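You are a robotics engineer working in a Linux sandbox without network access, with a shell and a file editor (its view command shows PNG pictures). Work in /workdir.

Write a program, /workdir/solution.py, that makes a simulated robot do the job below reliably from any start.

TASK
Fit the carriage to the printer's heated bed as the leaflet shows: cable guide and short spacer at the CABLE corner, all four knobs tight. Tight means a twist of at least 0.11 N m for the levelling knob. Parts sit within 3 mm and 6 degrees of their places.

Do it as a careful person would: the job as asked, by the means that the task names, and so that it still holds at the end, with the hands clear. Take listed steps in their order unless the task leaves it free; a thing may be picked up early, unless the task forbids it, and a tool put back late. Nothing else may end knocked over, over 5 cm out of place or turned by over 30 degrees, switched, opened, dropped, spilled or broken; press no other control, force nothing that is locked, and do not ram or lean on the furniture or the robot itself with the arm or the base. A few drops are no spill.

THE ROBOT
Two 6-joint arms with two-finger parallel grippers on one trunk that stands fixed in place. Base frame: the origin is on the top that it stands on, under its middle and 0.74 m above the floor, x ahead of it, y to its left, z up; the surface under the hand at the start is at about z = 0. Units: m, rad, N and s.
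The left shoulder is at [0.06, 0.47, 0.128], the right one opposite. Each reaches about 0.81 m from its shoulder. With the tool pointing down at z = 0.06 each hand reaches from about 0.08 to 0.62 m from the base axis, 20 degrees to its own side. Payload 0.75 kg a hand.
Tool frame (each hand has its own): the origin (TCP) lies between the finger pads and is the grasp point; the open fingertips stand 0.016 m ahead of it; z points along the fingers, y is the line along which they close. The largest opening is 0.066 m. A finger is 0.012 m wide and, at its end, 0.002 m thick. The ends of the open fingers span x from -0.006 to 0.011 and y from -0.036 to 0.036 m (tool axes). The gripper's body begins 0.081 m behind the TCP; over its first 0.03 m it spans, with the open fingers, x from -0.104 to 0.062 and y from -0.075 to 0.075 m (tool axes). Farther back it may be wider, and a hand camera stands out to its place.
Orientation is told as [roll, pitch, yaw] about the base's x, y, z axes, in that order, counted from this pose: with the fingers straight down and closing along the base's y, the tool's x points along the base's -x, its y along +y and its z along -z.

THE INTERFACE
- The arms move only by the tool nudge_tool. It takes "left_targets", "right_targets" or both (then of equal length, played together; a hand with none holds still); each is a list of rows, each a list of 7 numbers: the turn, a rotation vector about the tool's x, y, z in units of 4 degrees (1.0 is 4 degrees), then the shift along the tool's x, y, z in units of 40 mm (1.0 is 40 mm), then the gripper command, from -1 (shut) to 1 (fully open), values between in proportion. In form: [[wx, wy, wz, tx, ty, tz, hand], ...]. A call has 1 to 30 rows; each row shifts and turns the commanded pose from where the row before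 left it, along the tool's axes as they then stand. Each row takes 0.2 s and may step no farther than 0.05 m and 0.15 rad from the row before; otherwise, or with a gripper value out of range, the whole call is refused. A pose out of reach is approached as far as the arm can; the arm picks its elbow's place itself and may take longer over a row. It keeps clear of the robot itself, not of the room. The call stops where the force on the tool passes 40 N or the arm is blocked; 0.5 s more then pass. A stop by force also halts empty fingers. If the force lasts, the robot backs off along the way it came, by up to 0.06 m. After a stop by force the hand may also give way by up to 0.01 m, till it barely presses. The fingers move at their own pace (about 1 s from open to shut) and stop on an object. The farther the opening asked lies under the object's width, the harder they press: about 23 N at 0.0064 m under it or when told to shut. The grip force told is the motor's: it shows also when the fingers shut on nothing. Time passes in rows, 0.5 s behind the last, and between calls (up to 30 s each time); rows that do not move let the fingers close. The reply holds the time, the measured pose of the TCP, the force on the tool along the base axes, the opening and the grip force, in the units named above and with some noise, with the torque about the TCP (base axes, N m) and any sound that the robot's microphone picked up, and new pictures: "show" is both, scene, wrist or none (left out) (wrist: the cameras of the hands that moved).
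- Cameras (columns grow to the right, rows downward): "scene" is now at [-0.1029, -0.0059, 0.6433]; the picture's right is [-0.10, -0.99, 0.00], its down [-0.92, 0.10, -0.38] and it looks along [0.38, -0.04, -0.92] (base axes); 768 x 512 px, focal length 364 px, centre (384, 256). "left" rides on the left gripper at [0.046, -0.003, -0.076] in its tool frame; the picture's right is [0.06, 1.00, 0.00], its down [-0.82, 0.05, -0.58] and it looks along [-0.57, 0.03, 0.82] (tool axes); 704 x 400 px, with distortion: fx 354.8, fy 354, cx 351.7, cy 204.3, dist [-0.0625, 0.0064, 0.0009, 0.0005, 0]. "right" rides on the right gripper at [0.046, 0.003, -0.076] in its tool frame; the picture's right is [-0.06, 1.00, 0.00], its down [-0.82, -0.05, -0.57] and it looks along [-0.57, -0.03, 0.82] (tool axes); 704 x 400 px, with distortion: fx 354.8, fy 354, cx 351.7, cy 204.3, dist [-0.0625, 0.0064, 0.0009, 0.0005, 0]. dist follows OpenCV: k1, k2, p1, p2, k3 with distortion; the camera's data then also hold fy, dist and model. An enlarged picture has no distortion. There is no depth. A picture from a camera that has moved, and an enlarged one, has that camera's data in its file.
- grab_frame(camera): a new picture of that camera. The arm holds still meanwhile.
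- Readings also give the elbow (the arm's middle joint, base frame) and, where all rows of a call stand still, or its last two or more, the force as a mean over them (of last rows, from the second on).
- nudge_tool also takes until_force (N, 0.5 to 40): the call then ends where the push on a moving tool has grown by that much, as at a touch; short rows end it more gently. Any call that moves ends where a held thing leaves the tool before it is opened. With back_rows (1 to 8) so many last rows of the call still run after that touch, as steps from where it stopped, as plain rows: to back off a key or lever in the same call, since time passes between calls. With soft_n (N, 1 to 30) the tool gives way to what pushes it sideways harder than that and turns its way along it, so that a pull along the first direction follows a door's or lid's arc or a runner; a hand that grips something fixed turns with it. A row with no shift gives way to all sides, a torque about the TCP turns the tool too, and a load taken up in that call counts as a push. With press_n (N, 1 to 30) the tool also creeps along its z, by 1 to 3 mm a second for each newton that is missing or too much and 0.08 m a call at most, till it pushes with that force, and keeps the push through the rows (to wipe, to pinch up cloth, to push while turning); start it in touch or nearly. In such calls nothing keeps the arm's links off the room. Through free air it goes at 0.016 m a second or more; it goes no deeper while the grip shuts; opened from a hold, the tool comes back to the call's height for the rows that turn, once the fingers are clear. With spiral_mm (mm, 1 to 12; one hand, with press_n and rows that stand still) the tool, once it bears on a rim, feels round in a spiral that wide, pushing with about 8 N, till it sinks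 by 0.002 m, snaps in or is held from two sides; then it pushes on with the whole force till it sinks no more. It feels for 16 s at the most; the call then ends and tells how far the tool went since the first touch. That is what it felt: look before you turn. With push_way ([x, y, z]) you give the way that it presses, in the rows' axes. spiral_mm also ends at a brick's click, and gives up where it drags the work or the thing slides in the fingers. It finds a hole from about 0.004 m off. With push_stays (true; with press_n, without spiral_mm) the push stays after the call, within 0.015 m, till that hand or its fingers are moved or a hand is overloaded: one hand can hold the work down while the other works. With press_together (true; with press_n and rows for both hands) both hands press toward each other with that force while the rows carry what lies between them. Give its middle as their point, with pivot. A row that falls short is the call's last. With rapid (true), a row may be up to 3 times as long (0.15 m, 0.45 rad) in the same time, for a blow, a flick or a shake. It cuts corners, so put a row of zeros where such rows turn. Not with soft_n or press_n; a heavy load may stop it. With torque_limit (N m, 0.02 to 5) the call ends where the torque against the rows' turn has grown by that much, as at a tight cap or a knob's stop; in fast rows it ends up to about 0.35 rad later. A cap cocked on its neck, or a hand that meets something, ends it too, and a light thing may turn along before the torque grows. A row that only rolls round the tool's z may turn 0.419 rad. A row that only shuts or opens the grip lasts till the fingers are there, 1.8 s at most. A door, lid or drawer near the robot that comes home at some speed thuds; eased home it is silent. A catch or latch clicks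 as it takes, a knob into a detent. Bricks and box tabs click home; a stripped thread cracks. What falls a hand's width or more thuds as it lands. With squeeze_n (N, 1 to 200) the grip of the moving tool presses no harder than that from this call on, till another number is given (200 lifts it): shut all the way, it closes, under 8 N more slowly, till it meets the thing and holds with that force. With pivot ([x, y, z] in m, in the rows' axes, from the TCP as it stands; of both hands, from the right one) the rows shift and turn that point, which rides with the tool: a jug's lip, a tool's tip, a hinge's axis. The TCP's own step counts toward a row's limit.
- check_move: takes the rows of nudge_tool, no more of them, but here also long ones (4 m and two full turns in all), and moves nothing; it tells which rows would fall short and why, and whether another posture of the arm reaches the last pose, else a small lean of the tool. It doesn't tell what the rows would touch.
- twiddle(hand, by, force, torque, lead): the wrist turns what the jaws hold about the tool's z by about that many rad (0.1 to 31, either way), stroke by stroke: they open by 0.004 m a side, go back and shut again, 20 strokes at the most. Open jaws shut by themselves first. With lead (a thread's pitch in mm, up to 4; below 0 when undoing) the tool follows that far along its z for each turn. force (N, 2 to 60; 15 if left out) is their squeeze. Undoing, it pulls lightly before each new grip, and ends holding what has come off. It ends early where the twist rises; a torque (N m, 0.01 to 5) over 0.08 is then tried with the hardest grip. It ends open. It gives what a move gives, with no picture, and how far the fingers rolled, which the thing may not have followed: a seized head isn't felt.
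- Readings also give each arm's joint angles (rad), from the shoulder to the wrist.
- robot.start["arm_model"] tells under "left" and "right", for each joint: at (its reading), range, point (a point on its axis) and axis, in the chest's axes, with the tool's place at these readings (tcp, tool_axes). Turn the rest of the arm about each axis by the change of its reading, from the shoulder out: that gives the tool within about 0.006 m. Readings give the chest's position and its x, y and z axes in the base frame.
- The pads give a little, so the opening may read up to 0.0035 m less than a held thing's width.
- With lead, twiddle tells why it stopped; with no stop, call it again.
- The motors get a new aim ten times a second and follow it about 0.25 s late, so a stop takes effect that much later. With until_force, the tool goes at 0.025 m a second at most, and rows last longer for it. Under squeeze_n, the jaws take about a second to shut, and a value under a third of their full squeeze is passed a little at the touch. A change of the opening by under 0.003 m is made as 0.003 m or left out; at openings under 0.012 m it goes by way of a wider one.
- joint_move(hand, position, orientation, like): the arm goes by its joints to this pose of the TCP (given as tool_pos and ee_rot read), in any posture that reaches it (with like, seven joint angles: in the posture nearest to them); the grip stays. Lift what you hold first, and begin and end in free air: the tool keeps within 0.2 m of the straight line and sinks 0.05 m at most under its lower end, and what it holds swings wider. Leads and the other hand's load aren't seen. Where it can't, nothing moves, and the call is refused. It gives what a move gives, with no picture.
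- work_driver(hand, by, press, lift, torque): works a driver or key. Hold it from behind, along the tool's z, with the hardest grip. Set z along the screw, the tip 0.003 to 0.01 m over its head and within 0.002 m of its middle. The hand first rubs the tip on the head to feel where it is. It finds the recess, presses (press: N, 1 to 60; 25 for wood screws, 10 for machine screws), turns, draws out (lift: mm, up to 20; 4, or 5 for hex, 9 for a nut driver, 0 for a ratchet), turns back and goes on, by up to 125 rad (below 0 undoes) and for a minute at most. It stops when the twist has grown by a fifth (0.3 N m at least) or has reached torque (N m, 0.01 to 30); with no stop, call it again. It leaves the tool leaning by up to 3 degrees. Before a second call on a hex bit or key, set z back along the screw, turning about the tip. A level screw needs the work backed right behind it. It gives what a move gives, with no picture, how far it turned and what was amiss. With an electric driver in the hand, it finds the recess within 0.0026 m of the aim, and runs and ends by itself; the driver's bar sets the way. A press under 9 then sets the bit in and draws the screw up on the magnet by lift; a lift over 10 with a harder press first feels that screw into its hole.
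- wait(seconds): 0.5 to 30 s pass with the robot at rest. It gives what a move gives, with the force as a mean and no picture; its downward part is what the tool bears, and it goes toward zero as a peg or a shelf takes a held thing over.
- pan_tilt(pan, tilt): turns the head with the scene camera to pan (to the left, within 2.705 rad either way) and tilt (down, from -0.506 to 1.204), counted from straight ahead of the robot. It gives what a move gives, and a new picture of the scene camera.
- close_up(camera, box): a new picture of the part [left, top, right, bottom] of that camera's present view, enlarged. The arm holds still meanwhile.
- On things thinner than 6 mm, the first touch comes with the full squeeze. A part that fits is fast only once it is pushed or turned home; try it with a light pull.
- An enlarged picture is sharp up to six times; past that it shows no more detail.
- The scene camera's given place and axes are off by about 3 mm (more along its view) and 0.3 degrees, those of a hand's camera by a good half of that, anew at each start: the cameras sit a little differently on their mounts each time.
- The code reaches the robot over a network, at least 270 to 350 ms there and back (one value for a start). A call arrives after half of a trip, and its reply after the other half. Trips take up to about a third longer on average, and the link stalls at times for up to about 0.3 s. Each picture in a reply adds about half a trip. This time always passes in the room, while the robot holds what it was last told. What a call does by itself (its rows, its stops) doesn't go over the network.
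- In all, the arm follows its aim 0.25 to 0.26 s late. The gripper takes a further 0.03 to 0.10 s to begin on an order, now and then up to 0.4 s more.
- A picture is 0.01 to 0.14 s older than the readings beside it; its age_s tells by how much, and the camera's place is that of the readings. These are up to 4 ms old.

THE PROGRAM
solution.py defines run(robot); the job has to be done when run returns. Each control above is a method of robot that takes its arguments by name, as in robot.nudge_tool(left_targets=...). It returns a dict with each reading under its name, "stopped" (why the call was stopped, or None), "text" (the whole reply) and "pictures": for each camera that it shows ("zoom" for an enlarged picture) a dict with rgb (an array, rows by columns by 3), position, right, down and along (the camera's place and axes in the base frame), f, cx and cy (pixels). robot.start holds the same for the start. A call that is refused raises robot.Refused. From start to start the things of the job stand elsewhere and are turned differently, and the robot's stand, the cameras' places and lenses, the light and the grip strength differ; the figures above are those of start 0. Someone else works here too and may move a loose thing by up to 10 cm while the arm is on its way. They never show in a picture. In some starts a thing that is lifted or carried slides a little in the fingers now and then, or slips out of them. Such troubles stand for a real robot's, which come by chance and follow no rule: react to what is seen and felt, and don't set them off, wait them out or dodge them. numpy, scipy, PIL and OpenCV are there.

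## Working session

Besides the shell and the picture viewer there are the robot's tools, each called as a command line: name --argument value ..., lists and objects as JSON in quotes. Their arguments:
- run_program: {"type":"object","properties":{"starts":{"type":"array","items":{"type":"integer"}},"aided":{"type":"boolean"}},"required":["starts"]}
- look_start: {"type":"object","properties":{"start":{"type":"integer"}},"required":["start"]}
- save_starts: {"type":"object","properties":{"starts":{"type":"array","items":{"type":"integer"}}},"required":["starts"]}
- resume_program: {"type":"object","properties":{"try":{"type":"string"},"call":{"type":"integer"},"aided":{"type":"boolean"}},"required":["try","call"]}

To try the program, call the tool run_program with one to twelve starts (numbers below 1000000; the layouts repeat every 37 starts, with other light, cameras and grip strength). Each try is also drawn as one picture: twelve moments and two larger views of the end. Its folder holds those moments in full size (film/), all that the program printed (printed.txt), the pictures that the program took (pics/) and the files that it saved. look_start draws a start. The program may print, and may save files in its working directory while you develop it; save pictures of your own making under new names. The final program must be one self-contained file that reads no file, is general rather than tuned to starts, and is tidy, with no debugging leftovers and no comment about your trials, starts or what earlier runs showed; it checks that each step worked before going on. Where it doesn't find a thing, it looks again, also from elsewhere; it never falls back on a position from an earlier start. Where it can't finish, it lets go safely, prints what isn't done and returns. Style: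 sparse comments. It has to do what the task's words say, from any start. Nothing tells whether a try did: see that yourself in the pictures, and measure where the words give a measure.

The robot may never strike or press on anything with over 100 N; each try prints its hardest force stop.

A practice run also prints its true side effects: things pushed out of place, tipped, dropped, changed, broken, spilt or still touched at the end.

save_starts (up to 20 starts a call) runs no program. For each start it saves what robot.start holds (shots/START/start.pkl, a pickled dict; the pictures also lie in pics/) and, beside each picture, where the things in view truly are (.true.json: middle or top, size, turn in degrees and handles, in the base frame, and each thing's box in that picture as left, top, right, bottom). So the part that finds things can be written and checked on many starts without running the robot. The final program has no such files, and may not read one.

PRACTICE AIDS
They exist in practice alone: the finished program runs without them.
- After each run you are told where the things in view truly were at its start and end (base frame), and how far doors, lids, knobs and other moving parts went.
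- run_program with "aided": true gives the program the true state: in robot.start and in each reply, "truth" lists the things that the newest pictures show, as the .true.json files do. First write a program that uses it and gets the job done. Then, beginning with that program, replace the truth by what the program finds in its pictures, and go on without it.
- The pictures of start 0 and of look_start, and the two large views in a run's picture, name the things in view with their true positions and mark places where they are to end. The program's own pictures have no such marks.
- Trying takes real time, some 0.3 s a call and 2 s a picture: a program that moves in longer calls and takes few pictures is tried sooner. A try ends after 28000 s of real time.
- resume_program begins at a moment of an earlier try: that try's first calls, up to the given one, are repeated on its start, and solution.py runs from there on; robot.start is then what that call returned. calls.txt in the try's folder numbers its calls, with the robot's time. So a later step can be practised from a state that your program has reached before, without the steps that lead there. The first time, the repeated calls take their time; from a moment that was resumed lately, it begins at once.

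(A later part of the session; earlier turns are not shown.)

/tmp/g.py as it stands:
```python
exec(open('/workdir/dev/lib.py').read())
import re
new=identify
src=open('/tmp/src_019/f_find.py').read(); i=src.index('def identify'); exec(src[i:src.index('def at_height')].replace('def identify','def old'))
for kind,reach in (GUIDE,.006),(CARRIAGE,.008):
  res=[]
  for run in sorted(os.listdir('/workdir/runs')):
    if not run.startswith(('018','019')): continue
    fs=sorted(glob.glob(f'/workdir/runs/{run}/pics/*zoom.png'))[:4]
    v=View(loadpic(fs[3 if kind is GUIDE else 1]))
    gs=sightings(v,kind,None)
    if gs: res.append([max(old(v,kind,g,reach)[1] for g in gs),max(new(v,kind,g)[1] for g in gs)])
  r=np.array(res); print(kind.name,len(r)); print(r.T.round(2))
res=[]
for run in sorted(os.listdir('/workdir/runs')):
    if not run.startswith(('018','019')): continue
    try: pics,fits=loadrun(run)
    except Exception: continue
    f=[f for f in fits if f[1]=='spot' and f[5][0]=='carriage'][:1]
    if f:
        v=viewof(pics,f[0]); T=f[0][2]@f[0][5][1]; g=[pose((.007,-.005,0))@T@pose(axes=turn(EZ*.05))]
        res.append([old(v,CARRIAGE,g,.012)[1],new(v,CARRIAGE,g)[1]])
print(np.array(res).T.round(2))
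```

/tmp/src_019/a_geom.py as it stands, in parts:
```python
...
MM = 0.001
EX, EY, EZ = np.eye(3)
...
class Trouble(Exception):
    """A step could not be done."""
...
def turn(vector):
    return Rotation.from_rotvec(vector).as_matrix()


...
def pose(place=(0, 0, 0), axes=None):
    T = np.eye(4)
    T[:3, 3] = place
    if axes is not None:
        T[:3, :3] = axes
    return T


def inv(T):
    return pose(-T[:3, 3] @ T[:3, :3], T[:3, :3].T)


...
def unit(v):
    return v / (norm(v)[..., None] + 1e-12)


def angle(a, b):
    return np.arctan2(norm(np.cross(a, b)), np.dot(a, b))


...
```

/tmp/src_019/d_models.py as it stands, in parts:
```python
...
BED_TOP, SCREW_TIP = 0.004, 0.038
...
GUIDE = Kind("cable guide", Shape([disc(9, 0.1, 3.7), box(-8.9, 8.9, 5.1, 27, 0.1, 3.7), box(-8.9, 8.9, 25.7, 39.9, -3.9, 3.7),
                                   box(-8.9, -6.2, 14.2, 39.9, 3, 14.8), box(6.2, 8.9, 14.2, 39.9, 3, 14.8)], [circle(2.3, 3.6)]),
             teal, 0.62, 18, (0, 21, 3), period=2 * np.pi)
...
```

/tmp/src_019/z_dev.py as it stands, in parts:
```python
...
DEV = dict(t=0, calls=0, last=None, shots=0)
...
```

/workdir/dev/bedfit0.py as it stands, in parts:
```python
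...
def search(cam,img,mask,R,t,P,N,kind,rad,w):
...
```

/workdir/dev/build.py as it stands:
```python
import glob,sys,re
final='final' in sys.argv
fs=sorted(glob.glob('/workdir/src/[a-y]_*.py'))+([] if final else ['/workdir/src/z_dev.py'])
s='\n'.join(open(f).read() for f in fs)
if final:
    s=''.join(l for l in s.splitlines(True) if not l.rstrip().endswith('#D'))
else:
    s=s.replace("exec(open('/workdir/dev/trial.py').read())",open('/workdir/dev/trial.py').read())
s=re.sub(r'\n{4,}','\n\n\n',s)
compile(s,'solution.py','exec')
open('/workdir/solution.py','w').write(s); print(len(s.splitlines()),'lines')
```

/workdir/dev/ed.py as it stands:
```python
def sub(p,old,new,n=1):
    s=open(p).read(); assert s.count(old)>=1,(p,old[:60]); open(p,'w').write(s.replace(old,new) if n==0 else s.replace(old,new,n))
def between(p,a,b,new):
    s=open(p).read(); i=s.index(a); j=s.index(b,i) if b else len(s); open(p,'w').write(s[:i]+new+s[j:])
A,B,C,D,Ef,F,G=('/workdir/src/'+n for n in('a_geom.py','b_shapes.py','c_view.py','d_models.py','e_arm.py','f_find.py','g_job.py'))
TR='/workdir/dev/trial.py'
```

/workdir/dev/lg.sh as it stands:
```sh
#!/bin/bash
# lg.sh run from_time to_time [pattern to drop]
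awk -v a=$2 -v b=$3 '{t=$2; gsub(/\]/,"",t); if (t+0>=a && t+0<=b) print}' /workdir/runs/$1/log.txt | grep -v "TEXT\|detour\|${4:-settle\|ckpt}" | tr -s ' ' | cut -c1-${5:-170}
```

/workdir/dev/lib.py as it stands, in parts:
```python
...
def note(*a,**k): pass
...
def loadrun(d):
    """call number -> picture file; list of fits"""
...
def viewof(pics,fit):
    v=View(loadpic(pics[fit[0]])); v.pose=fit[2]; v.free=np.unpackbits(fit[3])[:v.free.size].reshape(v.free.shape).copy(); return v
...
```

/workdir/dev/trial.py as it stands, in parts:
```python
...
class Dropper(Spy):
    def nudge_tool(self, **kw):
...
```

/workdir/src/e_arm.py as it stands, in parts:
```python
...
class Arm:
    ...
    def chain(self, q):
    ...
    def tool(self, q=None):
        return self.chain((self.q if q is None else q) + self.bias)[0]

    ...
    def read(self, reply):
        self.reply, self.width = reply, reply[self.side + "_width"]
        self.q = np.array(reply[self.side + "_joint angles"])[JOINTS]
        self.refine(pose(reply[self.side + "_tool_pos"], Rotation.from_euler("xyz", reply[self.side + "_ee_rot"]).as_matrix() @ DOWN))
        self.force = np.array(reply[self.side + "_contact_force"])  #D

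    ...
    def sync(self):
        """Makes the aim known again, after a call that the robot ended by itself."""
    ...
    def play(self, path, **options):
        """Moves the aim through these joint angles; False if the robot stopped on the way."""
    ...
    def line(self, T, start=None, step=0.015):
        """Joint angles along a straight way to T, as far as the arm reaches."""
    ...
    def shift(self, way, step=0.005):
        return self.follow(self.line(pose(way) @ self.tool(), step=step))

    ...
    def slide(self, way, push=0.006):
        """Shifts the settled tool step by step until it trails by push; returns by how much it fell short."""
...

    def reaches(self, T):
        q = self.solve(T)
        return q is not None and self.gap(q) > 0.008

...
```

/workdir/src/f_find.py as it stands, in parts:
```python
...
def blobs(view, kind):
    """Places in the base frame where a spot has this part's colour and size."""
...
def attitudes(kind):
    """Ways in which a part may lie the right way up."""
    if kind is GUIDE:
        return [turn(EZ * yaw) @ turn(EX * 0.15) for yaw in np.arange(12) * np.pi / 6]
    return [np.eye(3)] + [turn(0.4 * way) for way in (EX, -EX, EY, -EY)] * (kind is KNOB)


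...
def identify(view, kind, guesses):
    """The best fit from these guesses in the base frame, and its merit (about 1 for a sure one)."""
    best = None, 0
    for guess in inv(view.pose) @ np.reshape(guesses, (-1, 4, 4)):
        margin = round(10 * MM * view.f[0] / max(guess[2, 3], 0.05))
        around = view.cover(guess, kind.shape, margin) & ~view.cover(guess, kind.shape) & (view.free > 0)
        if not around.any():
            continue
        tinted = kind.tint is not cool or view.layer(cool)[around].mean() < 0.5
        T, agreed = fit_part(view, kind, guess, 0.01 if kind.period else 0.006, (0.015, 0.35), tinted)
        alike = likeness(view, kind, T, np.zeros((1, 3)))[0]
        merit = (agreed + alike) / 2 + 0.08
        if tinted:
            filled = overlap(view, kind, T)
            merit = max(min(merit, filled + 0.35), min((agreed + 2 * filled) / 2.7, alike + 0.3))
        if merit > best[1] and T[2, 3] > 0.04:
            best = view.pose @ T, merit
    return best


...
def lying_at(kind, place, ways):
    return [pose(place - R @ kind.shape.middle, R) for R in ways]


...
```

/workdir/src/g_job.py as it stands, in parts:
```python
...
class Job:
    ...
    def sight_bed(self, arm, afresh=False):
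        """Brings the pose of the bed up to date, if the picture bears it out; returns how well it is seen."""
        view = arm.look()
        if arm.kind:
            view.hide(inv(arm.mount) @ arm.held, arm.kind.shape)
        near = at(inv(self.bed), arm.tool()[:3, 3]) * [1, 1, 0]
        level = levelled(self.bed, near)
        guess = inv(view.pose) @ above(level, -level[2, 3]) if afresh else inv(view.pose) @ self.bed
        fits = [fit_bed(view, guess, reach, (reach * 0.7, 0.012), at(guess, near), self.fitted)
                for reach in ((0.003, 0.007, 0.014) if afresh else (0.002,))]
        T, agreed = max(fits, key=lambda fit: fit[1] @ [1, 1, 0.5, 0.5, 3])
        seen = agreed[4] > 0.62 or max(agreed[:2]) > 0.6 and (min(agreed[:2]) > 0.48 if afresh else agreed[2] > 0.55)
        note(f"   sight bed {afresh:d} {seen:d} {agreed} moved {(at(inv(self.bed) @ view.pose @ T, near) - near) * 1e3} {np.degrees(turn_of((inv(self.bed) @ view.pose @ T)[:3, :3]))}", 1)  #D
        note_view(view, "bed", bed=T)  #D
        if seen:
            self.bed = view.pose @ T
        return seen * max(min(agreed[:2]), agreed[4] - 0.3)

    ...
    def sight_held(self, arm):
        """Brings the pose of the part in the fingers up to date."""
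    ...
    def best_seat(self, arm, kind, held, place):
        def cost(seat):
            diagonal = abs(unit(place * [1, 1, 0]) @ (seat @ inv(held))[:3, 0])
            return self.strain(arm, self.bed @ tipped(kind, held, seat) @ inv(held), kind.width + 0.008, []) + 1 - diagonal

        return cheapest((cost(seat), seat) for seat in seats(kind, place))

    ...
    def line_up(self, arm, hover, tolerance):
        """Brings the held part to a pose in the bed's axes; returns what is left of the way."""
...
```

```bash
cd /workdir && sed -i 's/0.01 if kind.period else 0.006/0.012 if kind.period else 0.006/' src/f_find.py && python3 /tmp/g.py && cat > /tmp/g2.py <<'E'
exec(open('/workdir/dev/lib.py').read())
res=[]
for run in sorted(os.listdir('/workdir/runs')):
    if not run.startswith(('017','018','019')): continue
    try: pics,fits=loadrun(run)
    except Exception: continue
    seen=0
    for f in fits:
        if (f[1]=='spot' and f[5][0]=='cable guide' and seen<1) or (f[1].startswith('lost') and run in('019_start79','019_start20') and f[0]<130):
            v=viewof(pics,f); seen+=f[1]=='spot'
            pl=blobs(v,GUIDE)[:1]
            if pl: res.append(identify(v,GUIDE,lying_at(GUIDE,pl[0],attitudes(GUIDE)))[1])
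print(np.sort(res).round(2)[:12])
E
python3 /tmp/g2.py
cp dev/trial.py dev/trial_main.py; cat >> dev/trial.py <<'E'


def odd(r):
    return " | ".join(l for l in r['text'].splitlines() if not l.startswith(('time_s', 'left_', 'right_', 'chest', 'head pan', 'left joints allow', 'right joints allow', 'stops so far')))[:500]


def experiment(job, arm, place):
    kind = arm.kind
    cost, seat = job.best_seat(arm, kind, arm.held, place)
    drop, upright = SCREW_TIP + 0.005 - place[2], arm.held[:3, 2]
    while DEV.setdefault('n', 0) < 8:
        n = DEV['n'] = DEV['n'] + 1
        offset = turn(EZ * 2.4 * n) @ EX * [2.5, 1.8][n % 2] * MM
        miss = job.line_up(arm, pose(EZ * drop + offset) @ seat, 0.001)
        top = arm.tool()[2, 3]
        where = lambda: (inv(job.bed) @ arm.tool() @ arm.held)[:3, 3] * 1e3 - [*place[:2] * 1e3, 38]
        start = where()
        arm.slide(-job.bed[:3, 2] * (0.004 + miss[2]), 0.002)
        before = where()
        way = arm.chain(arm.aim)[0][:3, :3].T @ -EZ
        t0 = DEV['t']
        r = job.robot.nudge_tool(**{arm.side + "_targets": [[0, 0, 0, 0, 0, 0, -1]] * 5}, press_n=[4, 8][n // 2 % 2], spiral_mm=4, push_way=way.tolist())
        arm.read(r)
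        note(f"EXP {n} start {start} before {before} after {where()} F {arm.force} dt {DEV['t'] - t0:.1f} w {arm.width} :: {r['stopped']} :: {odd(r)}")
        arm.sync()
        note(f"    synced {where()}", 1)
        arm.shift(EZ * (top - arm.tool()[2, 3] + 0.008))
        job.sight_held(arm)
        job.sight_held(arm)
        note(f"    tipped {np.degrees(angle(arm.held[:3, 2], upright)):.1f}")
        if angle(arm.held[:3, 2], upright) > 0.2:
            raise Trouble(f"the {kind.name} has tipped in the fingers")
    raise SystemError("done")


Job.insert = experiment
E
python3 dev/build.py
```

```text
cable guide 24
[[0.81 0.93 0.84 0.91 0.73 0.92 0.85 0.78 0.68 0.74 0.84 0.89 0.84 0.89 0.79 0.8  0.84 0.71 0.86 0.87 0.56 0.85 0.86 0.87]
 [0.81 0.93 0.86 0.91 0.83 1.   0.85 0.78 0.9  0.74 0.85 0.89 0.93 0.89 0.83 0.8  0.84 0.71 0.86 0.87 0.7  0.85 0.86 0.88]]
carriage 24
[[0.99 0.92 1.   1.01 0.97 0.98 0.88 1.02 0.91 0.93 1.02 0.98 1.03 0.89 0.98 0.95 0.98 0.98 1.   0.98 0.96 0.86 0.98 0.98]
 [0.99 0.92 1.   1.01 0.97 0.98 0.88 1.02 0.9  0.93 1.02 0.98 1.03 0.89 0.98 0.95 0.98 0.98 1.   0.98 0.96 0.87 0.98 0.98]]
[[1.05 1.05 1.03 1.04 0.85 1.04 1.03 1.03 0.91 1.03 1.04 1.03 1.01 1.02 1.03 1.04 0.94 1.05 1.04 1.04 1.01 1.05 1.04]
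 [1.05 1.05 1.03 1.04 0.85 1.04 1.03 1.03 0.91 1.03 1.04 1.03 1.01 1.02 1.03 1.04 0.94 1.05 1.04 1.04 1.01 1.05 1.04]]
[0.86 0.97 0.97 0.97 0.98 0.99 0.99 0.99 1.01 1.01 1.01 1.01]
1797 lines
```

resume_program --try "019_start41" --call 549

```text
start 41: the program ran to its end; ended at 1502 s after 233 calls; force stops 0; side effects: bed knob3 is still touched; picture: runs/020_start41/film.png
truly, at the start (base frame, m): heated bed middle [0.325, -0.08, 0.019], turned -90.0 degrees; cable guide middle [0.379, 0.274, 0.016], turned -35.0 degrees; short spacer middle [0.33, 0.24, 0.015], turned -90.0 degrees; long spacer middle [0.33, 0.188, 0.017], turned -90.0 degrees; long spacer middle [0.299, 0.166, 0.017], turned -10.0 degrees; long spacer middle [0.306, 0.044, 0.009], turned 79.0 degrees; bed carriage middle [0.267, -0.334, 0.018], turned 177.0 degrees; levelling knob middle [0.103, 0.227, 0.007], turned -90.0 degrees; levelling knob middle [0.22, 0.184, 0.009], turned 123.0 degrees; levelling knob middle [0.236, 0.097, 0.015], turned -11.0 degrees; levelling knob middle [0.392, 0.12, 0.015], turned -90.0 degrees; spacer board middle [0.33, 0.165, 0.006], turned -90.0 degrees; leaflet middle [0.611, -0.099, 0.133], turned -90.0 degrees; carriage board middle [0.337, -0.367, 0.004], turned -100.0 degrees
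truly, at the end (base frame, m): heated bed middle [0.297, -0.102, 0.019], turned -91.0 degrees; cable guide middle [0.389, -0.029, 0.01], turned -90.0 degrees; short spacer middle [0.374, -0.029, 0.015], turned 6.0 degrees; long spacer middle [0.223, -0.025, 0.014], turned -82.0 degrees; bed carriage middle [0.296, -0.102, 0.033], turned 89.0 degrees; levelling knob middle [0.103, 0.227, 0.007], turned -90.0 degrees; levelling knob middle [0.22, 0.184, 0.009], turned 123.0 degrees; levelling knob middle [0.236, 0.098, 0.015], turned -11.0 degrees; levelling knob middle [0.374, -0.028, 0.062], turned 115.0 degrees; spacer board middle [0.33, 0.166, 0.006], turned -90.0 degrees; leaflet middle [0.611, -0.099, 0.133], turned -90.0 degrees; carriage board middle [0.337, -0.367, 0.004], turned -100.0 degrees
nk and bears again, or is held from two sides; the commanded pose is now the measured one
[1172]     tipped 1.4
[1212] EXP 3 start [-0.15  1.6   4.98] before [-0.65  1.57  0.88] after [  1.11   1.01 -21.07] F [-14.9 -18.9  11.7] dt 18.4 w 0.0362 :: None :: the right tool went since the first touch: [-0.0001, -0.0036, -0.0022]
[1216]     tipped 5.7
[1221] Looking again: the knob has shifted in the fingers.
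[1313] EXP 5 start [ 1.14 -0.2   6.17] before [ 1.39 -0.52  1.16] after [ -2.23   0.48 -21.23] F [ 7.9 10.1  2.8] dt 10.2 w 0.0362 :: stopped in row 5 (right hand): it sank and bears again, or is held from two sides; the commanded pose is now the measured one :: the right tool went since the first touch: [0.0013, 0.0034, -0.0132] | stopped in row 5 (right hand): it sank and bears again, or is held from two sides; the commanded pose is now the measured one
[1316]     tipped 2.2
[1346] EXP 6 start [-0.56  1.96  5.8 ] before [-0.53  1.84 -0.  ] after [-2.1   2.9  -7.14] F [11.8 14.6  5.8] dt 3.6 w 0.0356 :: stopped in row 5 (right hand): it sank and bears again, or is held from two sides; the commanded pose is now the measured one :: the right tool went since the first touch: [0.0012, 0.0014, -0.0062] | stopped in row 5 (right hand): it sank and bears again, or is held from two sides; the commanded pose is now the measured one
[1349] Looking again: the knob has shifted in the fingers.
[1470] EXP 7 start [-2.04 -1.67  4.19] before [-2.33 -2.01  1.79] after [-7.25 -0.54 -5.85] F [5.9 9.3 4.7] dt 10.5 w 0.0379 :: stopped in row 5 (right hand): it sank and bears again, or is held from two sides; the commanded pose is now the measured one :: the right tool went since the first touch: [0.0007, 0.0039, -0.0056] | stopped in row 5 (right hand): it sank and bears again, or is held from two sides; the commanded pose is now the measured one
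[1472]     tipped 6.5
[1498] EXP 8 start [1.51 0.76 5.75] before [1.63 0.22 1.45] after [  0.14   0.8  -13.37] F [-3.2 -4.3 -1.9] dt 8.1 w 0.0358 :: stopped in row 5 (right hand): it sank and bears again, or is held from two sides; the commanded pose is now the measured one :: the right tool went since the first touch: [0.0013, 0.0005, -0.0066] | stopped in row 5 (right hand): it sank and bears again, or is held from two sides; the commanded pose is now the measured one
[1501]     tipped 6.5
[1501]            ~~~~~~~~~~~^^^^^^^^^^^^ |   File "solution.py", line 1793, in experiment |     raise SystemError("done") | SystemError: done
```

```bash
cd /workdir; sh dev/lg.sh 020_start41 1080 1510 'ckpt\|settle\|snug\| at \[0\.\|slide\|spot\|pick miss\|rest \|bed \[' 150 | grep -v "sight held 0.[789]. moved \[ *-\?0\.[0-3]" | head -90
```

```text
[589 1098] gripped 0.0379 held [ 3.6 0. 14.18] tilt 0.0
[595 1107] sight bed 1 1 [0.8 0.29 0.17 0.07 0.76] moved [-8.86 4.22 0.88] [0.49 0.17 0.66]
[600 1116] sight bed 0 0 [0.83 0.4 0.55 0. 0.53] moved [ 0.67 0.22 -2.05] [ 0.22 -0.05 -0.05]
[600 1116] line up 0 miss [-0.3 0.34 -0.39] [ 0.13 -0.05 -0.01]
[602 1125] EXP 1 start [-1.78 1.25 4.61] before [-1.64 0.5 0.51] after [ 2.88 -1.1 -8.04] F [7.2 9.5 5.3] dt 7.2 w 0.0379 :: stopped in row 5 (right h
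[603 1126] synced [ 2.88 -1.09 -8.04]
[605 1128] sight held 0.82 moved [ 0.49 0.03 -0.94] [-0.37 -0.45 -0. ] width 0.0379
[606 1128] tipped 0.6
[610 1134] sight bed 1 1 [0.74 0.29 0. 0.33 0.8 ] moved [ 4.03 -3.04 -1.44] [-0.22 0.05 0.03]
[616 1146] sight bed 0 1 [0.81 0.54 0.62 0. 0.63] moved [-1.65 2.15 -0.22] [ 0.16 -0.44 -0.13]
[616 1146] line up 0 miss [-0.15 -2.65 -0.09] [0.3 0.51 0.2 ]
[620 1153] sight bed 0 1 [0.83 0.5 0.62 0. 0.67] moved [-0.17 0.29 -0.32] [-0.02 0.01 -0.09]
[620 1153] line up 1 miss [0.41 0. 0.44] [ 0.03 0.04 -0.14]
[622 1168] EXP 2 start [ 0.51 -2.19 5.44] before [-0.15 -2.93 1.66] after [ -1.42 -4.59 -25.65] F [13.1 18. 6.3] dt 13.2 w 0.0364 :: stopped in row 5 
[623 1170] synced [ -1.06 -4.89 -23.17]
[625 1172] sight held 0.46 moved [ 1.03 -0.07 -1.42] [-0.61 0.61 -0.02] width 0.0364
[626 1172] sight held 0.43 moved [ 0.18 0.15 -0.22] [-0.26 -0.3 0.01] width 0.0364
[626 1172] tipped 1.4
[629 1178] sight held 0.53 moved [ 0.2 1.21 -0.23] [-0.3 0.01 -0. ] width 0.0364
[630 1178] sight bed 1 1 [0.77 0.29 0. 0.31 0.74] moved [ 7.31 -4.54 1.52] [-0.25 0.47 -0.4 ]
[635 1190] sight held 0.52 moved [-0.91 0.05 1.4 ] [-0.14 -0.2 0.01] width 0.0364
[636 1190] sight bed 0 0 [0.83 0.44 0.5 0. 0.42] moved [ 0.64 0.27 -1.75] [ 0.28 -0.05 -0.11]
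[636 1190] line up 0 miss [-0.76 1. -0.02] [0.05 0.27 0.04]
[639 1212] EXP 3 start [-0.15 1.6 4.98] before [-0.65 1.57 0.88] after [ 1.11 1.01 -21.07] F [-14.9 -18.9 11.7] dt 18.4 w 0.0362 :: None :: the right 
[640 1213] synced [ 0.64 1.07 -21.09]
[642 1216] sight held 0.42 moved [-4.5 -2.76 7.82] [ 3.18 5.44 -0.24] width 0.0362
[643 1216] sight held 0.41 moved [-1.15 -1.39 2.22] [ 0.35 0.51 -0.02] width 0.0362
[643 1216] tipped 5.7
[646 1221] sight held 0.35 moved [ 0.45 -0.24 0.45] [0.05 0.44 0.02] width 0.0362
[646 1221] TROUBLE the knob has shifted in the fingers
[663 1256] knob by right cost 2.06 lean 0.00 direct True
[674 1275] gripped 0.039 held [ 4.86 0. 13.23] tilt 0.2
[680 1283] sight bed 1 1 [0.7 0.55 0. 0.43 0.61] moved [-4.52 6.81 1.04] [0.02 0.21 0.42]
[688 1300] sight bed 0 0 [0.75 0.65 0.5 0. 0.61] moved [ 0.03 0.16 -1.12] [-0.01 0.04 0.09]
[688 1300] line up 0 miss [-0.17 0.84 1.17] [-0.14 0.09 -0.02]
[690 1313] EXP 5 start [ 1.14 -0.2 6.17] before [ 1.39 -0.52 1.16] after [ -2.23 0.48 -21.23] F [ 7.9 10.1 2.8] dt 10.2 w 0.0362 :: stopped in row 5 (
[691 1314] synced [ -2.23 0.48 -21.13]
[693 1316] sight held 0.42 moved [-0.64 -0.06 -0.87] [ 0. 0.41 -0. ] width 0.0362
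[694 1316] sight held 0.78 moved [ 2.54 0.01 -12.25] [ 0.38 -2.69 0. ] width 0.0362
[694 1316] tipped 2.2
[698 1323] sight bed 1 1 [0.72 0.29 0. 0.2 0.69] moved [-1.32 -1.05 -0.56] [-0.07 -0.1 0.32]
[702 1328] sight bed 1 1 [0.76 0.33 0. 0.14 0.79] moved [ 0.25 0.21 -0.44] [0.14 0.02 0.11]
[708 1340] sight bed 0 0 [0.77 0.64 0.29 0.11 0.41] moved [ 1.47 -0.92 0. ] [-0.14 -0.06 0.01]
[708 1340] line up 0 miss [-0.03 -0.46 0.8 ] [ 0.14 0.15 -0.26]
[710 1346] EXP 6 start [-0.56 1.96 5.8 ] before [-0.53 1.84 -0. ] after [-2.1 2.9 -7.14] F [11.8 14.6 5.8] dt 3.6 w 0.0356 :: stopped in row 5 (right 
[711 1347] synced [-2.1 2.9 -6.94]
[713 1349] sight held 0.30 moved [-0.34 0.96 1.01] [ 0.25 -0.12 0.01] width 0.0356
[713 1349] TROUBLE the knob has shifted in the fingers
[734 1403] knob by right cost 0.22 lean 0.00 direct True
[746 1432] gripped 0.0386 held [ 3.77 0. 15.27] tilt 0.0
[752 1444] sight bed 1 1 [0.67 0.91 0.91 0.47 0.62] moved [-4.66 7.18 -0.23] [0.22 0.2 0.39]
[758 1455] sight bed 0 1 [0.69 0.86 0.92 0. 0.56] moved [ 0.53 -0.33 0.21] [0.1 0.14 0.04]
[758 1455] line up 0 miss [-0.54 -1.08 -0.81] [ 0.19 -0.52 0.1 ]
[761 1470] EXP 7 start [-2.04 -1.67 4.19] before [-2.33 -2.01 1.79] after [-7.25 -0.54 -5.85] F [5.9 9.3 4.7] dt 10.5 w 0.0379 :: stopped in row 5 (ri
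[762 1470] synced [-7.27 -0.41 -5.73]
[764 1472] sight held 0.81 moved [ 1.58 -0.49 -5.5 ] [ 3.8 5.08 -0.05] width 0.0379
[765 1472] tipped 6.5
[769 1478] sight bed 1 1 [0.69 0.87 0.44 0. 0.51] moved [-0.4 -0.01 -0.13] [-0.39 -0.22 -0.08]
[773 1483] sight bed 0 1 [0.62 0.84 0.9 0.6 0.58] moved [ 0.8 -0.33 0.14] [0.16 0.2 0.04]
[773 1483] line up 0 miss [-0.54 -1.19 0.71] [-0.04 -0.31 -0.19]
[776 1487] sight bed 0 1 [0.69 0.85 0.9 0.6 0.51] moved [-0.03 0.06 0.14] [0.04 0.04 0.08]
[776 1487] line up 1 miss [-0.33 -0.78 0.75] [ 0.09 -0.07 -0.14]
[778 1498] EXP 8 start [1.51 0.76 5.75] before [1.63 0.22 1.45] after [ 0.14 0.8 -13.37] F [-3.2 -4.3 -1.9] dt 8.1 w 0.0358 :: stopped in row 5 (right
[779 1499] synced [ 0.13 0.8 -13.37]
[781 1501] sight held 0.82 moved [ 0.86 0.05 -6.72] [-0.06 0.05 0.01] width 0.0358
[782 1501] tipped 6.5
[782 1501] Traceback (most recent call last):
[782 1501] ~~~~~~~~~~~^^^^^^^^^^^^ | File "solution.py", line 1793, in experiment | raise SystemError("done") | SystemError: done
```

```bash
cd /workdir && python3 - <<'E'
exec(open('/workdir/dev/ed.py').read())
sub(Ef,"""    def reaches(self, T):""",'''    def feel_in(self, way):
        """Shifts the settled tool a short way, circling the wrist while what it holds bears on a rim; False if it stays out."""
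        goal, lead = pose(way) @ self.tool(), self.aim - self.q
        path = [q + lead for q in self.line(goal, step=0.002)]
        path, middle = path[1:], path[-1]
        for radius in 0.012, 0.02, 0.028, 0.036, 0:
            moved = self.play(path + [middle])
            note(f"   feel {radius} left {(goal - self.tool())[:3, 3] * 1e3} lead {(self.aim - self.q - lead) * 1e3} F {self.force}", 2)  #D
            if not moved or (goal - self.tool())[:3, 3] @ unit(way) < 0.0016:
                return moved and self.play([self.q + lead])
            path = [middle + radius * np.array([0, 0, 0, np.cos(a), np.sin(a), 0]) for a in np.arange(13) * np.pi / 6]
        return False

    def reaches(self, T):''')
between(TR,"        arm.slide(-job.bed[:3, 2] * (0.004","        arm.shift(EZ * (top",'''        ok = arm.feel_in(-job.bed[:3, 2] * (0.0085 + miss[2]))
        before = where()
        short = ok and arm.slide(-job.bed[:3, 2] * (before[2] * MM + min(drop - 0.005, 0.012)))
        note(f"EXP {n} start {start} felt {ok} {before} short {short * 1e3:.1f} after {where()} w {arm.width}")
''')
sub(TR,"< 8:","< 10:")
sub(G,"seen = agreed[4] > 0.62 or max(agreed[:2]) > 0.6 and (min(agreed[:2]) > 0.48 if afresh else agreed[2] > 0.55)",
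"seen = agreed[4] > 0.62 or max(agreed[:2]) > 0.6 and (min(agreed[:2]) > 0.48 if afresh else agreed[2] + agreed[4] > 0.55)")
E
python3 dev/build.py
```

```text
1805 lines
```

resume_program --try "019_start41" --call 549

```text
start 41: the program ran to its end; ended at 1507 s after 280 calls; force stops 0; side effects: bed knob3 is still touched; picture: runs/021_start41/film.png
truly, at the start (base frame, m): heated bed middle [0.325, -0.08, 0.019], turned -90.0 degrees; cable guide middle [0.379, 0.274, 0.016], turned -35.0 degrees; short spacer middle [0.33, 0.24, 0.015], turned -90.0 degrees; long spacer middle [0.33, 0.188, 0.017], turned -90.0 degrees; long spacer middle [0.299, 0.166, 0.017], turned -10.0 degrees; long spacer middle [0.306, 0.044, 0.009], turned 79.0 degrees; bed carriage middle [0.267, -0.334, 0.018], turned 177.0 degrees; levelling knob middle [0.103, 0.227, 0.007], turned -90.0 degrees; levelling knob middle [0.22, 0.184, 0.009], turned 123.0 degrees; levelling knob middle [0.236, 0.097, 0.015], turned -11.0 degrees; levelling knob middle [0.392, 0.12, 0.015], turned -90.0 degrees; spacer board middle [0.33, 0.165, 0.006], turned -90.0 degrees; leaflet middle [0.611, -0.099, 0.133], turned -90.0 degrees; carriage board middle [0.337, -0.367, 0.004], turned -100.0 degrees
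truly, at the end (base frame, m): heated bed middle [0.312, -0.094, 0.019], turned -92.0 degrees; cable guide middle [0.406, -0.023, 0.01], turned -93.0 degrees; short spacer middle [0.391, -0.022, 0.015], turned 6.0 degrees; long spacer middle [0.241, -0.016, 0.014], turned -84.0 degrees; bed carriage middle [0.311, -0.095, 0.033], turned 88.0 degrees; levelling knob middle [0.103, 0.227, 0.007], turned -90.0 degrees; levelling knob middle [0.22, 0.184, 0.009], turned 123.0 degrees; levelling knob middle [0.236, 0.098, 0.015], turned -11.0 degrees; levelling knob middle [0.385, -0.016, 0.049], turned -163.0 degrees; spacer board middle [0.33, 0.166, 0.006], turned -90.0 degrees; leaflet middle [0.611, -0.099, 0.133], turned -90.0 degrees; carriage board middle [0.337, -0.367, 0.004], turned -100.0 degrees
[1018] resumed /workdir/ckpt/41_1018.3.pkl at 1018.3
[1123] EXP 1 start [-1.24  1.71  6.6 ] felt True [-4.83  0.49 -3.39] short 3.1 after [-5.6   0.78 -3.88] w 0.0379
[1125]     tipped 4.2
[1165] EXP 2 start [ 0.3  -3.22  6.27] felt False [-4.38 -3.32  1.44] short 0.0 after [-4.38 -3.32  1.44] w 0.0379
[1166]     tipped 6.8
[1195] EXP 3 start [0.47 1.68 6.42] felt True [ 0.05  1.28 -5.5 ] short 1.4 after [-0.06  1.35 -5.61] w 0.0379
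[1196]     tipped 5.1
[1228] EXP 4 start [-2.13 -1.49  6.04] felt True [-6.26 -2.77 -2.32] short 3.4 after [-8.43 -1.41 -3.61] w 0.038
[1230]     tipped 11.3
[1263] EXP 5 start [ 1.61 -0.8   5.12] felt True [ 0.   -0.05 -4.07] short 2.7 after [-0.48  0.57 -4.33] w 0.0379
[1265]     tipped 10.2
[1301] EXP 6 start [-0.72  2.14  4.48] felt True [-5.69 -1.54 -3.1 ] short 3.7 after [-8.55 -0.31 -3.29] w 0.0379
[1303]     tipped 10.9
[1343] EXP 7 start [-1.36 -1.85  5.6 ] felt True [-5.49 -2.36 -2.13] short 4.8 after [-8.47 -0.94 -2.2 ] w 0.0379
[1345]     tipped 15.3
[1345] Looking again: the knob has tipped in the fingers.
[1431] EXP 8 start [2.03 0.75 7.06] felt True [ 0.84 -1.13 -4.79] short 2.0 after [ 0.81 -1.1  -4.97] w 0.0388
[1432]     tipped 3.9
[1467] EXP 9 start [-1.69 -0.27  2.69] felt True [-3.4  -0.47 -2.5 ] short 4.2 after [-4.18 -0.3  -2.85] w 0.0383
[1468]     tipped 5.4
[1504] EXP 10 start [ 0.22 -2.5   5.68] felt True [-5.57 -6.17 -2.81] short 2.9 after [-7.46 -5.43 -4.15] w 0.0379
[1505]     tipped 7.4
[1505]            ~~~~~~~~~~~^^^^^^^^^^^^ |   File "solution.py", line 1801, in experiment |     raise SystemError("done") | SystemError: done
```

```bash
cd /workdir; sh dev/lg.sh 021_start41 1100 1305 'ckpt\|settle\|snug\| at \[0\.\|spot\|pick miss\|rest \|bed \[\|tipped' 150 | grep -v "sight held 0.[789]. moved \[ *-\?0\.[0-3]" | head -90
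```

```text
[595 1105] sight bed 0 1 [0.8 0.5 0.58 0. 0.58] moved [ 0.92 0.1 -1.85] [ 0.27 -0.2 0.04]
[595 1105] line up 0 miss [0.41 0.29 1.6 ] [0.05 0.08 0.08]
[596 1108] feel 0.012 left [-0.06 -0.93 -4.45] lead [-0.79 2.83 9.47 -0.2 -7.24 -1.89] F [ 8.3 10.3 13.6]
[597 1112] feel 0.02 left [-0.73 -2.23 -4.08] lead [ 1.36 2.32 9.18 -7.32 0.5 -2.5 ] F [ 7.3 8.1 11. ]
[598 1116] feel 0.028 left [ 0.38 -2.21 -4.16] lead [-0.19 4.03 6.21 -7.37 -0.17 -4.08] F [2.6 1.1 8.4]
[599 1119] feel 0.036 left [ 1.12 -3.18 -0.01] lead [ -0.51 -1.16 2.23 -12.28 7.87 -2.07] F [12.4 15.7 8.2]
[601 1122] slide 3.6 told 3.6 went [-0.1 -0. -0.1] F [-0.1 -4.2 6.5]
[602 1123] slide 3.6 told 7.1 went [ 0.28 0.7 -0.48] F [ 3.4 3.4 12.3]
[602 1123] EXP 1 start [-1.24 1.71 6.6 ] felt True [-4.83 0.49 -3.39] short 3.1 after [-5.6 0.78 -3.88] w 0.0379
[604 1125] sight held 0.78 moved [ 0.53 -0.02 -0.11] [0.07 3.61 0. ] width 0.0379
[609 1130] sight bed 1 1 [0.67 0.29 0. 0.2 0.71] moved [ 2.63 -2.17 1.62] [-0.48 0.42 0.02]
[617 1147] sight bed 0 1 [0.82 0.45 0.55 0. 0.63] moved [ 0.28 0.39 -1.9 ] [ 0.22 -0.17 -0.16]
[617 1147] line up 0 miss [-0.46 -0.57 1.27] [-0.05 0.33 0.18]
[618 1150] feel 0.012 left [-0.28 -1.11 -5.34] lead [-0.68 4.56 9.3 -0.13 -7.86 -0.02] F [ 6.7 7.8 15. ]
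[619 1154] feel 0.02 left [-1.22 -2.71 -5.04] lead [ 0.82 6.72 3.56 -5.27 7.8 -1.91] F [-2.5 -3.1 6.1]
[620 1158] feel 0.028 left [ 0.4 -3.67 -5.07] lead [ -0.83 4.79 7.37 -10.18 3.03 -4.8 ] F [-1. -0.5 7.8]
[621 1161] feel 0.036 left [-1.97 -4.32 -4.88] lead [ 1.31 3.07 9.37 -8.3 10.66 -2.69] F [5.2 7.3 8.6]
[622 1165] feel 0 left [ 0.12 -4.28 -4.98] lead [ -1.01 2.5 11.23 -10.25 2.38 -3. ] F [-10.2 -12.8 2.4]
[622 1165] EXP 2 start [ 0.3 -3.22 6.27] felt False [-4.38 -3.32 1.44] short 0.0 after [-4.38 -3.32 1.44] w 0.0379
[628 1172] sight held 0.79 moved [0. 0.01 0. ] [-0.06 0.02 0.01] width 0.0379
[629 1172] sight bed 1 1 [0.68 0.29 0. 0. 0.7 ] moved [-0.18 -0.5 1.43] [-0.26 -0.02 0.21]
[634 1180] sight bed 0 1 [0.79 0.33 0.38 0.1 0.68] moved [ 0.11 0.05 -1.06] [ 0.23 -0.24 -0.08]
[634 1180] line up 0 miss [-0.26 0.62 1.42] [0.18 0.31 0.31]
[635 1184] feel 0.012 left [ 0.67 -0.42 -4.24] lead [ -0.54 -1.12 16.91 -2.54 -21.58 -6.76] F [ 2.2 1.3 13. ]
[636 1187] feel 0.02 left [ 0.31 -0.45 2.11] lead [-1.05 -5.79 3.76 0.38 -1.69 -7.27] F [-1.3 -2.7 2.4]
[638 1190] slide 1.5 told 1.5 went [ 0.01 -0. -0.02] F [-6.6 -8. 3.7]
[639 1191] slide 1.5 told 3.0 went [ 0.01 -0. -0.02] F [-2.3 -3.5 6.3]
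[640 1192] slide 1.5 told 4.5 went [ 0. -0. -0.12] F [-0.6 -0.3 8.7]
[641 1193] slide 1.5 told 5.8 went [ 0.01 -0.01 -0.11] F [ 2.8 1.4 11.9]
[642 1195] slide 1.5 told 7.2 went [ 0.1 0.09 -0.11] F [ 2.7 2.8 13.4]
[642 1195] EXP 3 start [0.47 1.68 6.42] felt True [ 0.05 1.28 -5.5 ] short 1.4 after [-0.06 1.35 -5.61] w 0.0379
[649 1202] sight bed 1 1 [0.71 0.29 0. 0.22 0.74] moved [ 0.9 -0.19 1.61] [-0.27 0.37 -0.04]
[655 1213] sight bed 0 1 [0.81 0.33 0.38 0. 0.63] moved [ 0.14 0.54 -1.83] [ 0.25 -0.01 -0.18]
[655 1213] line up 0 miss [-0.51 -0.98 1.04] [-0.13 0.23 -0.1 ]
[656 1217] feel 0.012 left [-0.39 -1.1 -5.19] lead [ -0.88 2.35 12.96 0.96 -11.27 -0.57] F [ 7.1 9.6 14. ]
[657 1220] feel 0.02 left [-0.92 -3.32 -5.26] lead [-1.67 -0.16 17.32 -1.08 -5.12 -0.74] F [-5. -7.7 3.8]
[658 1224] feel 0.028 left [ 1.13 -4.3 -1.23] lead [-4.87 -3.42 9.85 -3.32 3.47 2.84] F [-3.7 -3.7 1.1]
[660 1226] slide 4.7 told 4.7 went [0.27 0.52 0.05] F [-2.1 -4.2 8.4]
[661 1228] slide 4.7 told 9.4 went [ 1.21 1.95 -1.24] F [ 5.9 7.1 13. ]
[661 1228] EXP 4 start [-2.13 -1.49 6.04] felt True [-6.26 -2.77 -2.32] short 3.4 after [-8.43 -1.41 -3.61] w 0.038
[663 1230] sight held 0.84 moved [ 1.21 -0.07 -0.88] [ 0.57 6.55 -0.04] width 0.038
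[668 1235] sight bed 1 0 [0.71 0.14 0. 0. 0.61] moved [-0.24 -0.29 0.37] [-0.05 0.08 0.03]
[672 1241] sight bed 1 0 [0.74 0.38 0. 0. 0.33] moved [-0.19 -0.63 0.65] [-0.39 -0.44 0.21]
[676 1246] sight bed 1 1 [0.82 0.67 0.65 0. 0.75] moved [-0.93 0.72 -1.54] [-0.23 -0.1 0.06]
[680 1252] sight bed 0 1 [0.81 0.38 0.38 0. 0.68] moved [0.36 0.09 0.42] [ 0.12 -0.01 -0.05]
[680 1252] line up 0 miss [0.18 0.05 0.12] [-0.01 -0.15 -0. ]
[681 1255] feel 0.012 left [ 0.07 -0.51 -5.35] lead [ -0.61 5.45 8.34 -0.03 -11.78 -0.29] F [ 3.6 3.3 11.9]
[682 1259] feel 0.02 left [-0.78 -1.52 0.56] lead [ 0.64 -4.94 6.58 -3.41 1.34 0.8 ] F [-3.1 -5.1 2. ]
[684 1261] slide 2.9 told 2.9 went [0. 0. 0.] F [ -8.1 -11.5 4.8]
[685 1262] slide 2.9 told 5.9 went [0. 0. 0.] F [-5.1 -7. 9.5]
[686 1263] slide 2.9 told 8.8 went [ 0.58 0.42 -0.26] F [-1.3 -3.2 14.2]
[686 1263] EXP 5 start [ 1.61 -0.8 5.12] felt True [ 0. -0.05 -4.07] short 2.7 after [-0.48 0.57 -4.33] w 0.0379
[693 1271] sight bed 1 0 [0.67 0. 0. 0. 0.6 ] moved [-2.07 0.04 2.78] [-0.08 0.03 0.35]
[696 1276] sight held 0.82 moved [-0. -0.01 0.01] [ 0.06 -0.01 -0.01] width 0.0379
[697 1276] sight bed 1 0 [0.7 0.38 0. 0. 0.42] moved [-4.34 1.57 -3.67] [-0.21 -0.24 0.42]
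[701 1282] sight bed 1 1 [0.85 0.67 0.79 0. 0.75] moved [-1.69 0.6 2.21] [ 0.15 -0.23 0.08]
[705 1287] sight bed 0 1 [0.8 0.29 0.17 0.17 0.67] moved [ 0.24 0.13 -0.04] [0.07 0.04 0. ]
[705 1287] line up 0 miss [-0.25 -0.15 -0.52] [-0.03 0.43 -0.04]
[706 1290] feel 0.012 left [ 0.55 -1.84 -4.11] lead [ -2.74 0.53 12.81 0.24 -11.26 -2.49] F [ 3.2 4.3 11.1]
[707 1294] feel 0.02 left [-0.16 -3.78 -4.13] lead [-3.72 0.94 10.76 0.33 1.45 -4.04] F [-3.2 -5. 5. ]
[708 1297] feel 0.028 left [ 3.35 -4.88 -0.46] lead [-6.76 -5.47 11.09 -9.31 -2.3 -7.88] F [-10.6 -11.8 0.1]
[710 1300] slide 3.9 told 3.9 went [ 0.52 1.53 -0. ] F [ 2.4 -0.2 8.5]
[711 1301] slide 3.9 told 7.8 went [ 1.07 2.65 -0.15] F [ 3.2 3.4 11. ]
[711 1301] EXP 6 start [-0.72 2.14 4.48] felt True [-5.69 -1.54 -3.1 ] short 3.7 after [-8.55 -0.31 -3.29] w 0.0379
```

```bash
cd /workdir && cat > /tmp/s.py <<'E'
import re,glob,numpy as np,collections
np.set_printoptions(precision=2,suppress=True,linewidth=200,sign=' ')
R=collections.defaultdict(list)
vec=lambda s:np.array(s.split(),float)
for f in sorted(glob.glob('runs/01[89]_*/log.txt')):
    moved=np.zeros(3); first=None
    for l in open(f):
        if m:=re.search(r' by (left|right)',l): side=m[1]
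        if m:=re.search(r'sight bed (\d) 1 \[(.*?)\] moved \[(.*?)\]',l): moved=np.zeros(3) if m[1]=='1' else moved+vec(m[3])
        if m:=re.search(r'line up \d miss \[(.*?)\]',l): miss=vec(m[1]); first=None
        if (m:=re.search(r'slide \S+ told (\S+) went \[(.*?)\]',l)) and first is None: first=vec(m[2])
        if m:=re.search(r'entry (.*) short (\S+) at',l):
            kind=m[1]; short=float(m[2]); lim={'knob':2.5,'carriage':3.5,'cable guide':3.5}.get(kind,15)
            R[kind,short>lim].append((*moved,np.hypot(*miss[:2]),5+miss[2]+first[2],np.hypot(*first[:2]),f[5:-8],side))
for k in sorted(R):
    a=np.array([r[:6] for r in R[k]]); print(k,len(a),'moved',a[:,:3].mean(0),a[:,:3].std(0),'|miss|',a[:,3].mean().round(2),'height',a[:,4].mean().round(2),a[:,4].std().round(2),'lat',a[:,5].mean().round(2),'corr z',np.corrcoef(a[:,2],a[:,4])[0,1].round(2))
for k in ('long spacer',True),('short spacer',True),('cable guide',True),('carriage',True): print(k,collections.Counter(r[6][1:3]+r[6][9:].rjust(3)+r[7][0] for r in R[k]))
E
python3 /tmp/s.py 2>/dev/null
```

```text
('cable guide', False) 23 moved [ 0.07  0.14 -0.05] [ 0.18  0.31  0.81] |miss| 0.51 height -3.93 1.64 lat 0.67 corr z -0.53
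('cable guide', True) 6 moved [-0.18 -0.18 -0.05] [ 0.1   0.16  0.17] |miss| 0.53 height -1.21 0.82 lat 1.03 corr z 0.31
('carriage', False) 23 moved [-0.37  0.02  0.15] [ 0.66  0.14  0.48] |miss| 0.54 height -3.14 0.87 lat 0.74 corr z -0.24
('carriage', True) 4 moved [ 0.13  0.27 -0.28] [ 0.57  0.32  0.31] |miss| 0.34 height -2.31 0.51 lat 0.38 corr z -0.47
('knob', False) 91 moved [ 0.  0.  0.] [ 0.  0.  0.] |miss| 0.42 height -2.4 1.56 lat 0.54 corr z nan
('knob', True) 58 moved [ 0.  0.  0.] [ 0.  0.  0.] |miss| 0.59 height 3.18 3.6 lat 0.73 corr z nan
('long spacer', False) 69 moved [ 0.14 -0.04  0.24] [ 0.29  0.31  0.46] |miss| 0.52 height -3.69 0.97 lat 0.63 corr z -0.38
('long spacer', True) 28 moved [ 0.28 -0.01  0.2 ] [ 0.29  0.3   0.3 ] |miss| 0.49 height -2.66 0.62 lat 0.74 corr z -0.22
('short spacer', False) 29 moved [-0.14  0.18 -0.01] [ 0.71  0.29  0.52] |miss| 0.47 height -3.22 1.28 lat 0.69 corr z -0.47
('short spacer', True) 17 moved [-0.2   0.05 -0.08] [ 0.38  0.26  0.5 ] |miss| 0.55 height -2.11 1.48 lat 0.71 corr z -0.45
('long spacer', True) Counter({'19 40r': 5, '18  4r': 4, '18 49r': 4, '19 26r': 3, '18 13r': 2, '18 16r': 2, '18  3r': 2, '19 51l': 2, '18 17r': 1, '18 38r': 1, '19 51r': 1, '19 75r': 1})
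('short spacer', True) Counter({'19 51r': 6, '19 21l': 4, '18 16l': 3, '18 12l': 1, '18  3l': 1, '19 20l': 1, '19 41r': 1})
('cable guide', True) Counter({'19 21l': 2, '19 41l': 2, '19 20l': 1, '19 51r': 1})
('carriage', True) Counter({'18 15r': 2, '18  4r': 1, '19 25r': 1})
```

```bash
cd /workdir && for r in 019_start40 019_start26 018_start49; do grep -h "entry long\|line up\|slide 3[0-9]\|slide 4[0-9]\|sight held\|long spacer by\|gripped" runs/$r/log.txt | tr -s ' ' | cut -c1-120 | awk '/entry long spacer short (2[0-9]|3[0-9])/{print p2; print p1; print p0; print; getline; print; n++; if(n>=3) exit} {p2=p1;p1=p0;p0=$0}'; done; grep -h "long spacer by right" runs/01[89]*/log.txt | awk '{print $10}' | sort | uniq -c
```

```text
[142 269] line up 0 miss [0.45 0.66 0.26] [-0.49 0.08 0.35]
[143 271] slide 39.3 told 9.0 went [-0.62 0.3 -8.83] F [1.8 2.8 5. ]
[144 273] slide 39.3 told 18.0 went [ -0.23 0.31 -10.06] F [ 3. 4.3 21.1]
[144 273] entry long spacer short 29.2 at [ 0.51 1.18 29.2 -4.17 -0.83 -0.62]
[146 275] sight held 0.84 moved [ 0.71 0.09 -1.74] [ 0.02 -0.42 0. ] width 0.0149
[154 285] line up 0 miss [ 0.03 -0.16 -0.4 ] [-0.05 0.12 0.05]
[155 288] slide 38.6 told 9.0 went [ 0.28 1.09 -6.84] F [3.6 3.4 7.9]
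[156 289] slide 38.6 told 16.8 went [ 0.09 0.71 -7.86] F [ 4.3 3.9 18.9]
[156 289] entry long spacer short 30.7 at [ 0.68 0.37 30.75 0.36 -4.76 2.02]
[158 291] sight held 0.83 moved [-0. -0. 0.03] [ 0.01 0.05 -0. ] width 0.0149
[166 301] line up 0 miss [-0.05 0.68 0.92] [-0.07 0.01 -0.02]
[167 304] slide 39.9 told 9.0 went [-0.41 0.1 -8.63] F [4. 2.8 7.7]
[168 305] slide 39.9 told 18.0 went [ 0.48 -0.17 -9.07] F [ 4.1 5.4 18.6]
[168 305] entry long spacer short 30.8 at [ -0.56 1.12 30.85 2.67 -10.28 -3.17]
[170 307] sight held 0.85 moved [ 0.06 0. -0.18] [ 0.02 -0.02 -0. ] width 0.0149
[228 439] line up 0 miss [-0.32 0.22 -0.86] [ 0.05 0.08 -0.07]
[229 442] slide 38.1 told 9.0 went [-0.4 0.36 -7.19] F [2. 1.3 7.2]
[230 444] slide 38.1 told 17.2 went [ 0.25 0.44 -8.06] F [ 1.1 1. 23.2]
[230 444] entry long spacer short 30.1 at [-0.23 0.81 30.06 5.27 0.26 -2.97]
[232 446] sight held 0.90 moved [ 0.45 0.17 -0.9 ] [ 0.46 -0.08 0. ] width 0.0143
[240 457] line up 0 miss [-0.08 0.6 -0.64] [-0.06 -0.07 -0.04]
[241 460] slide 38.4 told 9.0 went [-0.39 0.37 -6.27] F [ 0.9 1.5 10.9]
[242 461] slide 38.4 told 16.3 went [-0.04 0.33 -7.04] F [ 0.5 -0.2 25.1]
[242 461] entry long spacer short 31.3 at [-0.22 1.06 31.3 7.11 -2.15 1.43]
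[244 463] sight held 0.89 moved [ 0.28 -0.02 -0.22] [ 0.27 1.21 -0. ] width 0.0143
[252 474] line up 0 miss [0.13 0.41 0.08] [ 0.01 -0.06 0.13]
[253 477] slide 39.1 told 9.0 went [ 0.03 0.26 -7.68] F [ 2. 2.4 11.4]
[254 478] slide 39.1 told 17.7 went [ 0.37 0.02 -8.16] F [ 0.7 -0.1 25.9]
[254 478] entry long spacer short 30.9 at [-0.64 0.27 30.9 5.68 -2.78 4.56]
[256 480] sight held 0.91 moved [ 0.04 -0.02 -0.05] [ 0.06 0.03 -0. ] width 0.0143
[253 482] line up 0 miss [0.27 0.38 0.46] [ 0.13 -0.28 0.06]
[254 484] slide 39.5 told 9.0 went [ 0.04 0.9 -7.91] F [2. 2.4 4.1]
[255 486] slide 39.5 told 17.9 went [ 0.42 1.21 -8.9 ] F [ 0.1 -3.9 15.7]
[255 486] entry long spacer short 30.6 at [ 0.66 -0.86 30.56 -0.81 -4.98 0.84]
[257 488] sight held 0.87 moved [ 0.31 -0.12 -1.11] [ 0.07 -1.33 -0.01] width 0.0146
[265 497] line up 0 miss [ 0.06 -0.52 0.81] [ 0.08 -0.28 0.14]
[266 500] slide 39.8 told 9.0 went [-0.16 0.8 -7.31] F [1.7 1.3 8.6]
[267 501] slide 39.8 told 17.3 went [-0.18 0.62 -7.79] F [ 1.5 -0.8 18.5]
[267 501] entry long spacer short 32.0 at [ 0.57 -0.98 32.03 -4.32 -6.06 3.25]
[269 503] sight held 0.85 moved [-0.01 0. -0.02] [-0.04 -0.09 -0. ] width 0.0146
[367 694] line up 0 miss [-0.25 0.13 1. ] [-0.4 -0.14 0.17]
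[368 696] slide 40.0 told 9.0 went [ 0.1 1.1 -9.01] F [1.7 2.2 4.8]
[369 698] slide 40.0 told 18.0 went [ 0.16 0.8 -10.29] F [ 0.5 0.2 22.7]
[369 698] entry long spacer short 29.7 at [-0.24 1.09 29.7 0.64 -3.03 2.09]
[371 700] sight held 0.89 moved [ 0.6 -0.04 -1.07] [-0.33 -0.13 0.01] width 0.0149
     31 0.00
      2 0.30
      1 0.96
```

```bash
cd /workdir && cat > /tmp/s.py <<'E'
import re,glob,numpy as np,collections
np.set_printoptions(precision=1,suppress=True,linewidth=200,sign=' ')
R=collections.defaultdict(list)
vec=lambda s:np.array(s.split(),float)
for f in sorted(glob.glob('runs/01[89]_*/log.txt')):
    tr=[]
    for l in open(f):
        if 'line up' in l: tr=[]
        if m:=re.search(r'slide (\S+) told (\S+) went \[(.*?)\]',l):
            if float(m[1])+vec(m[3])[2]>2.5: tr.append(float(m[2])+vec(m[3])[2])
        if m:=re.search(r'entry (.*) short (\S+) at',l):
            if float(m[2])<2.5 and tr: R[m[1]].append(max(tr))
for k in R: print(k,len(R[k]),np.percentile(R[k],[10,50,75,90,97,100]))
E
python3 /tmp/s.py
```

```text
cable guide 23 [-0.   0.9  1.7  2.2  2.5  2.5]
short spacer 20 [ 0.3  1.2  1.7  4.3  4.9  5.6]
long spacer 69 [ 0.2  1.1  1.6  2.2  2.7  3.5]
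carriage 23 [-0.1  0.8  1.6  2.3  3.2  3.4]
knob 80 [ 0.   2.   3.1  3.8  4.5  5.4]
```

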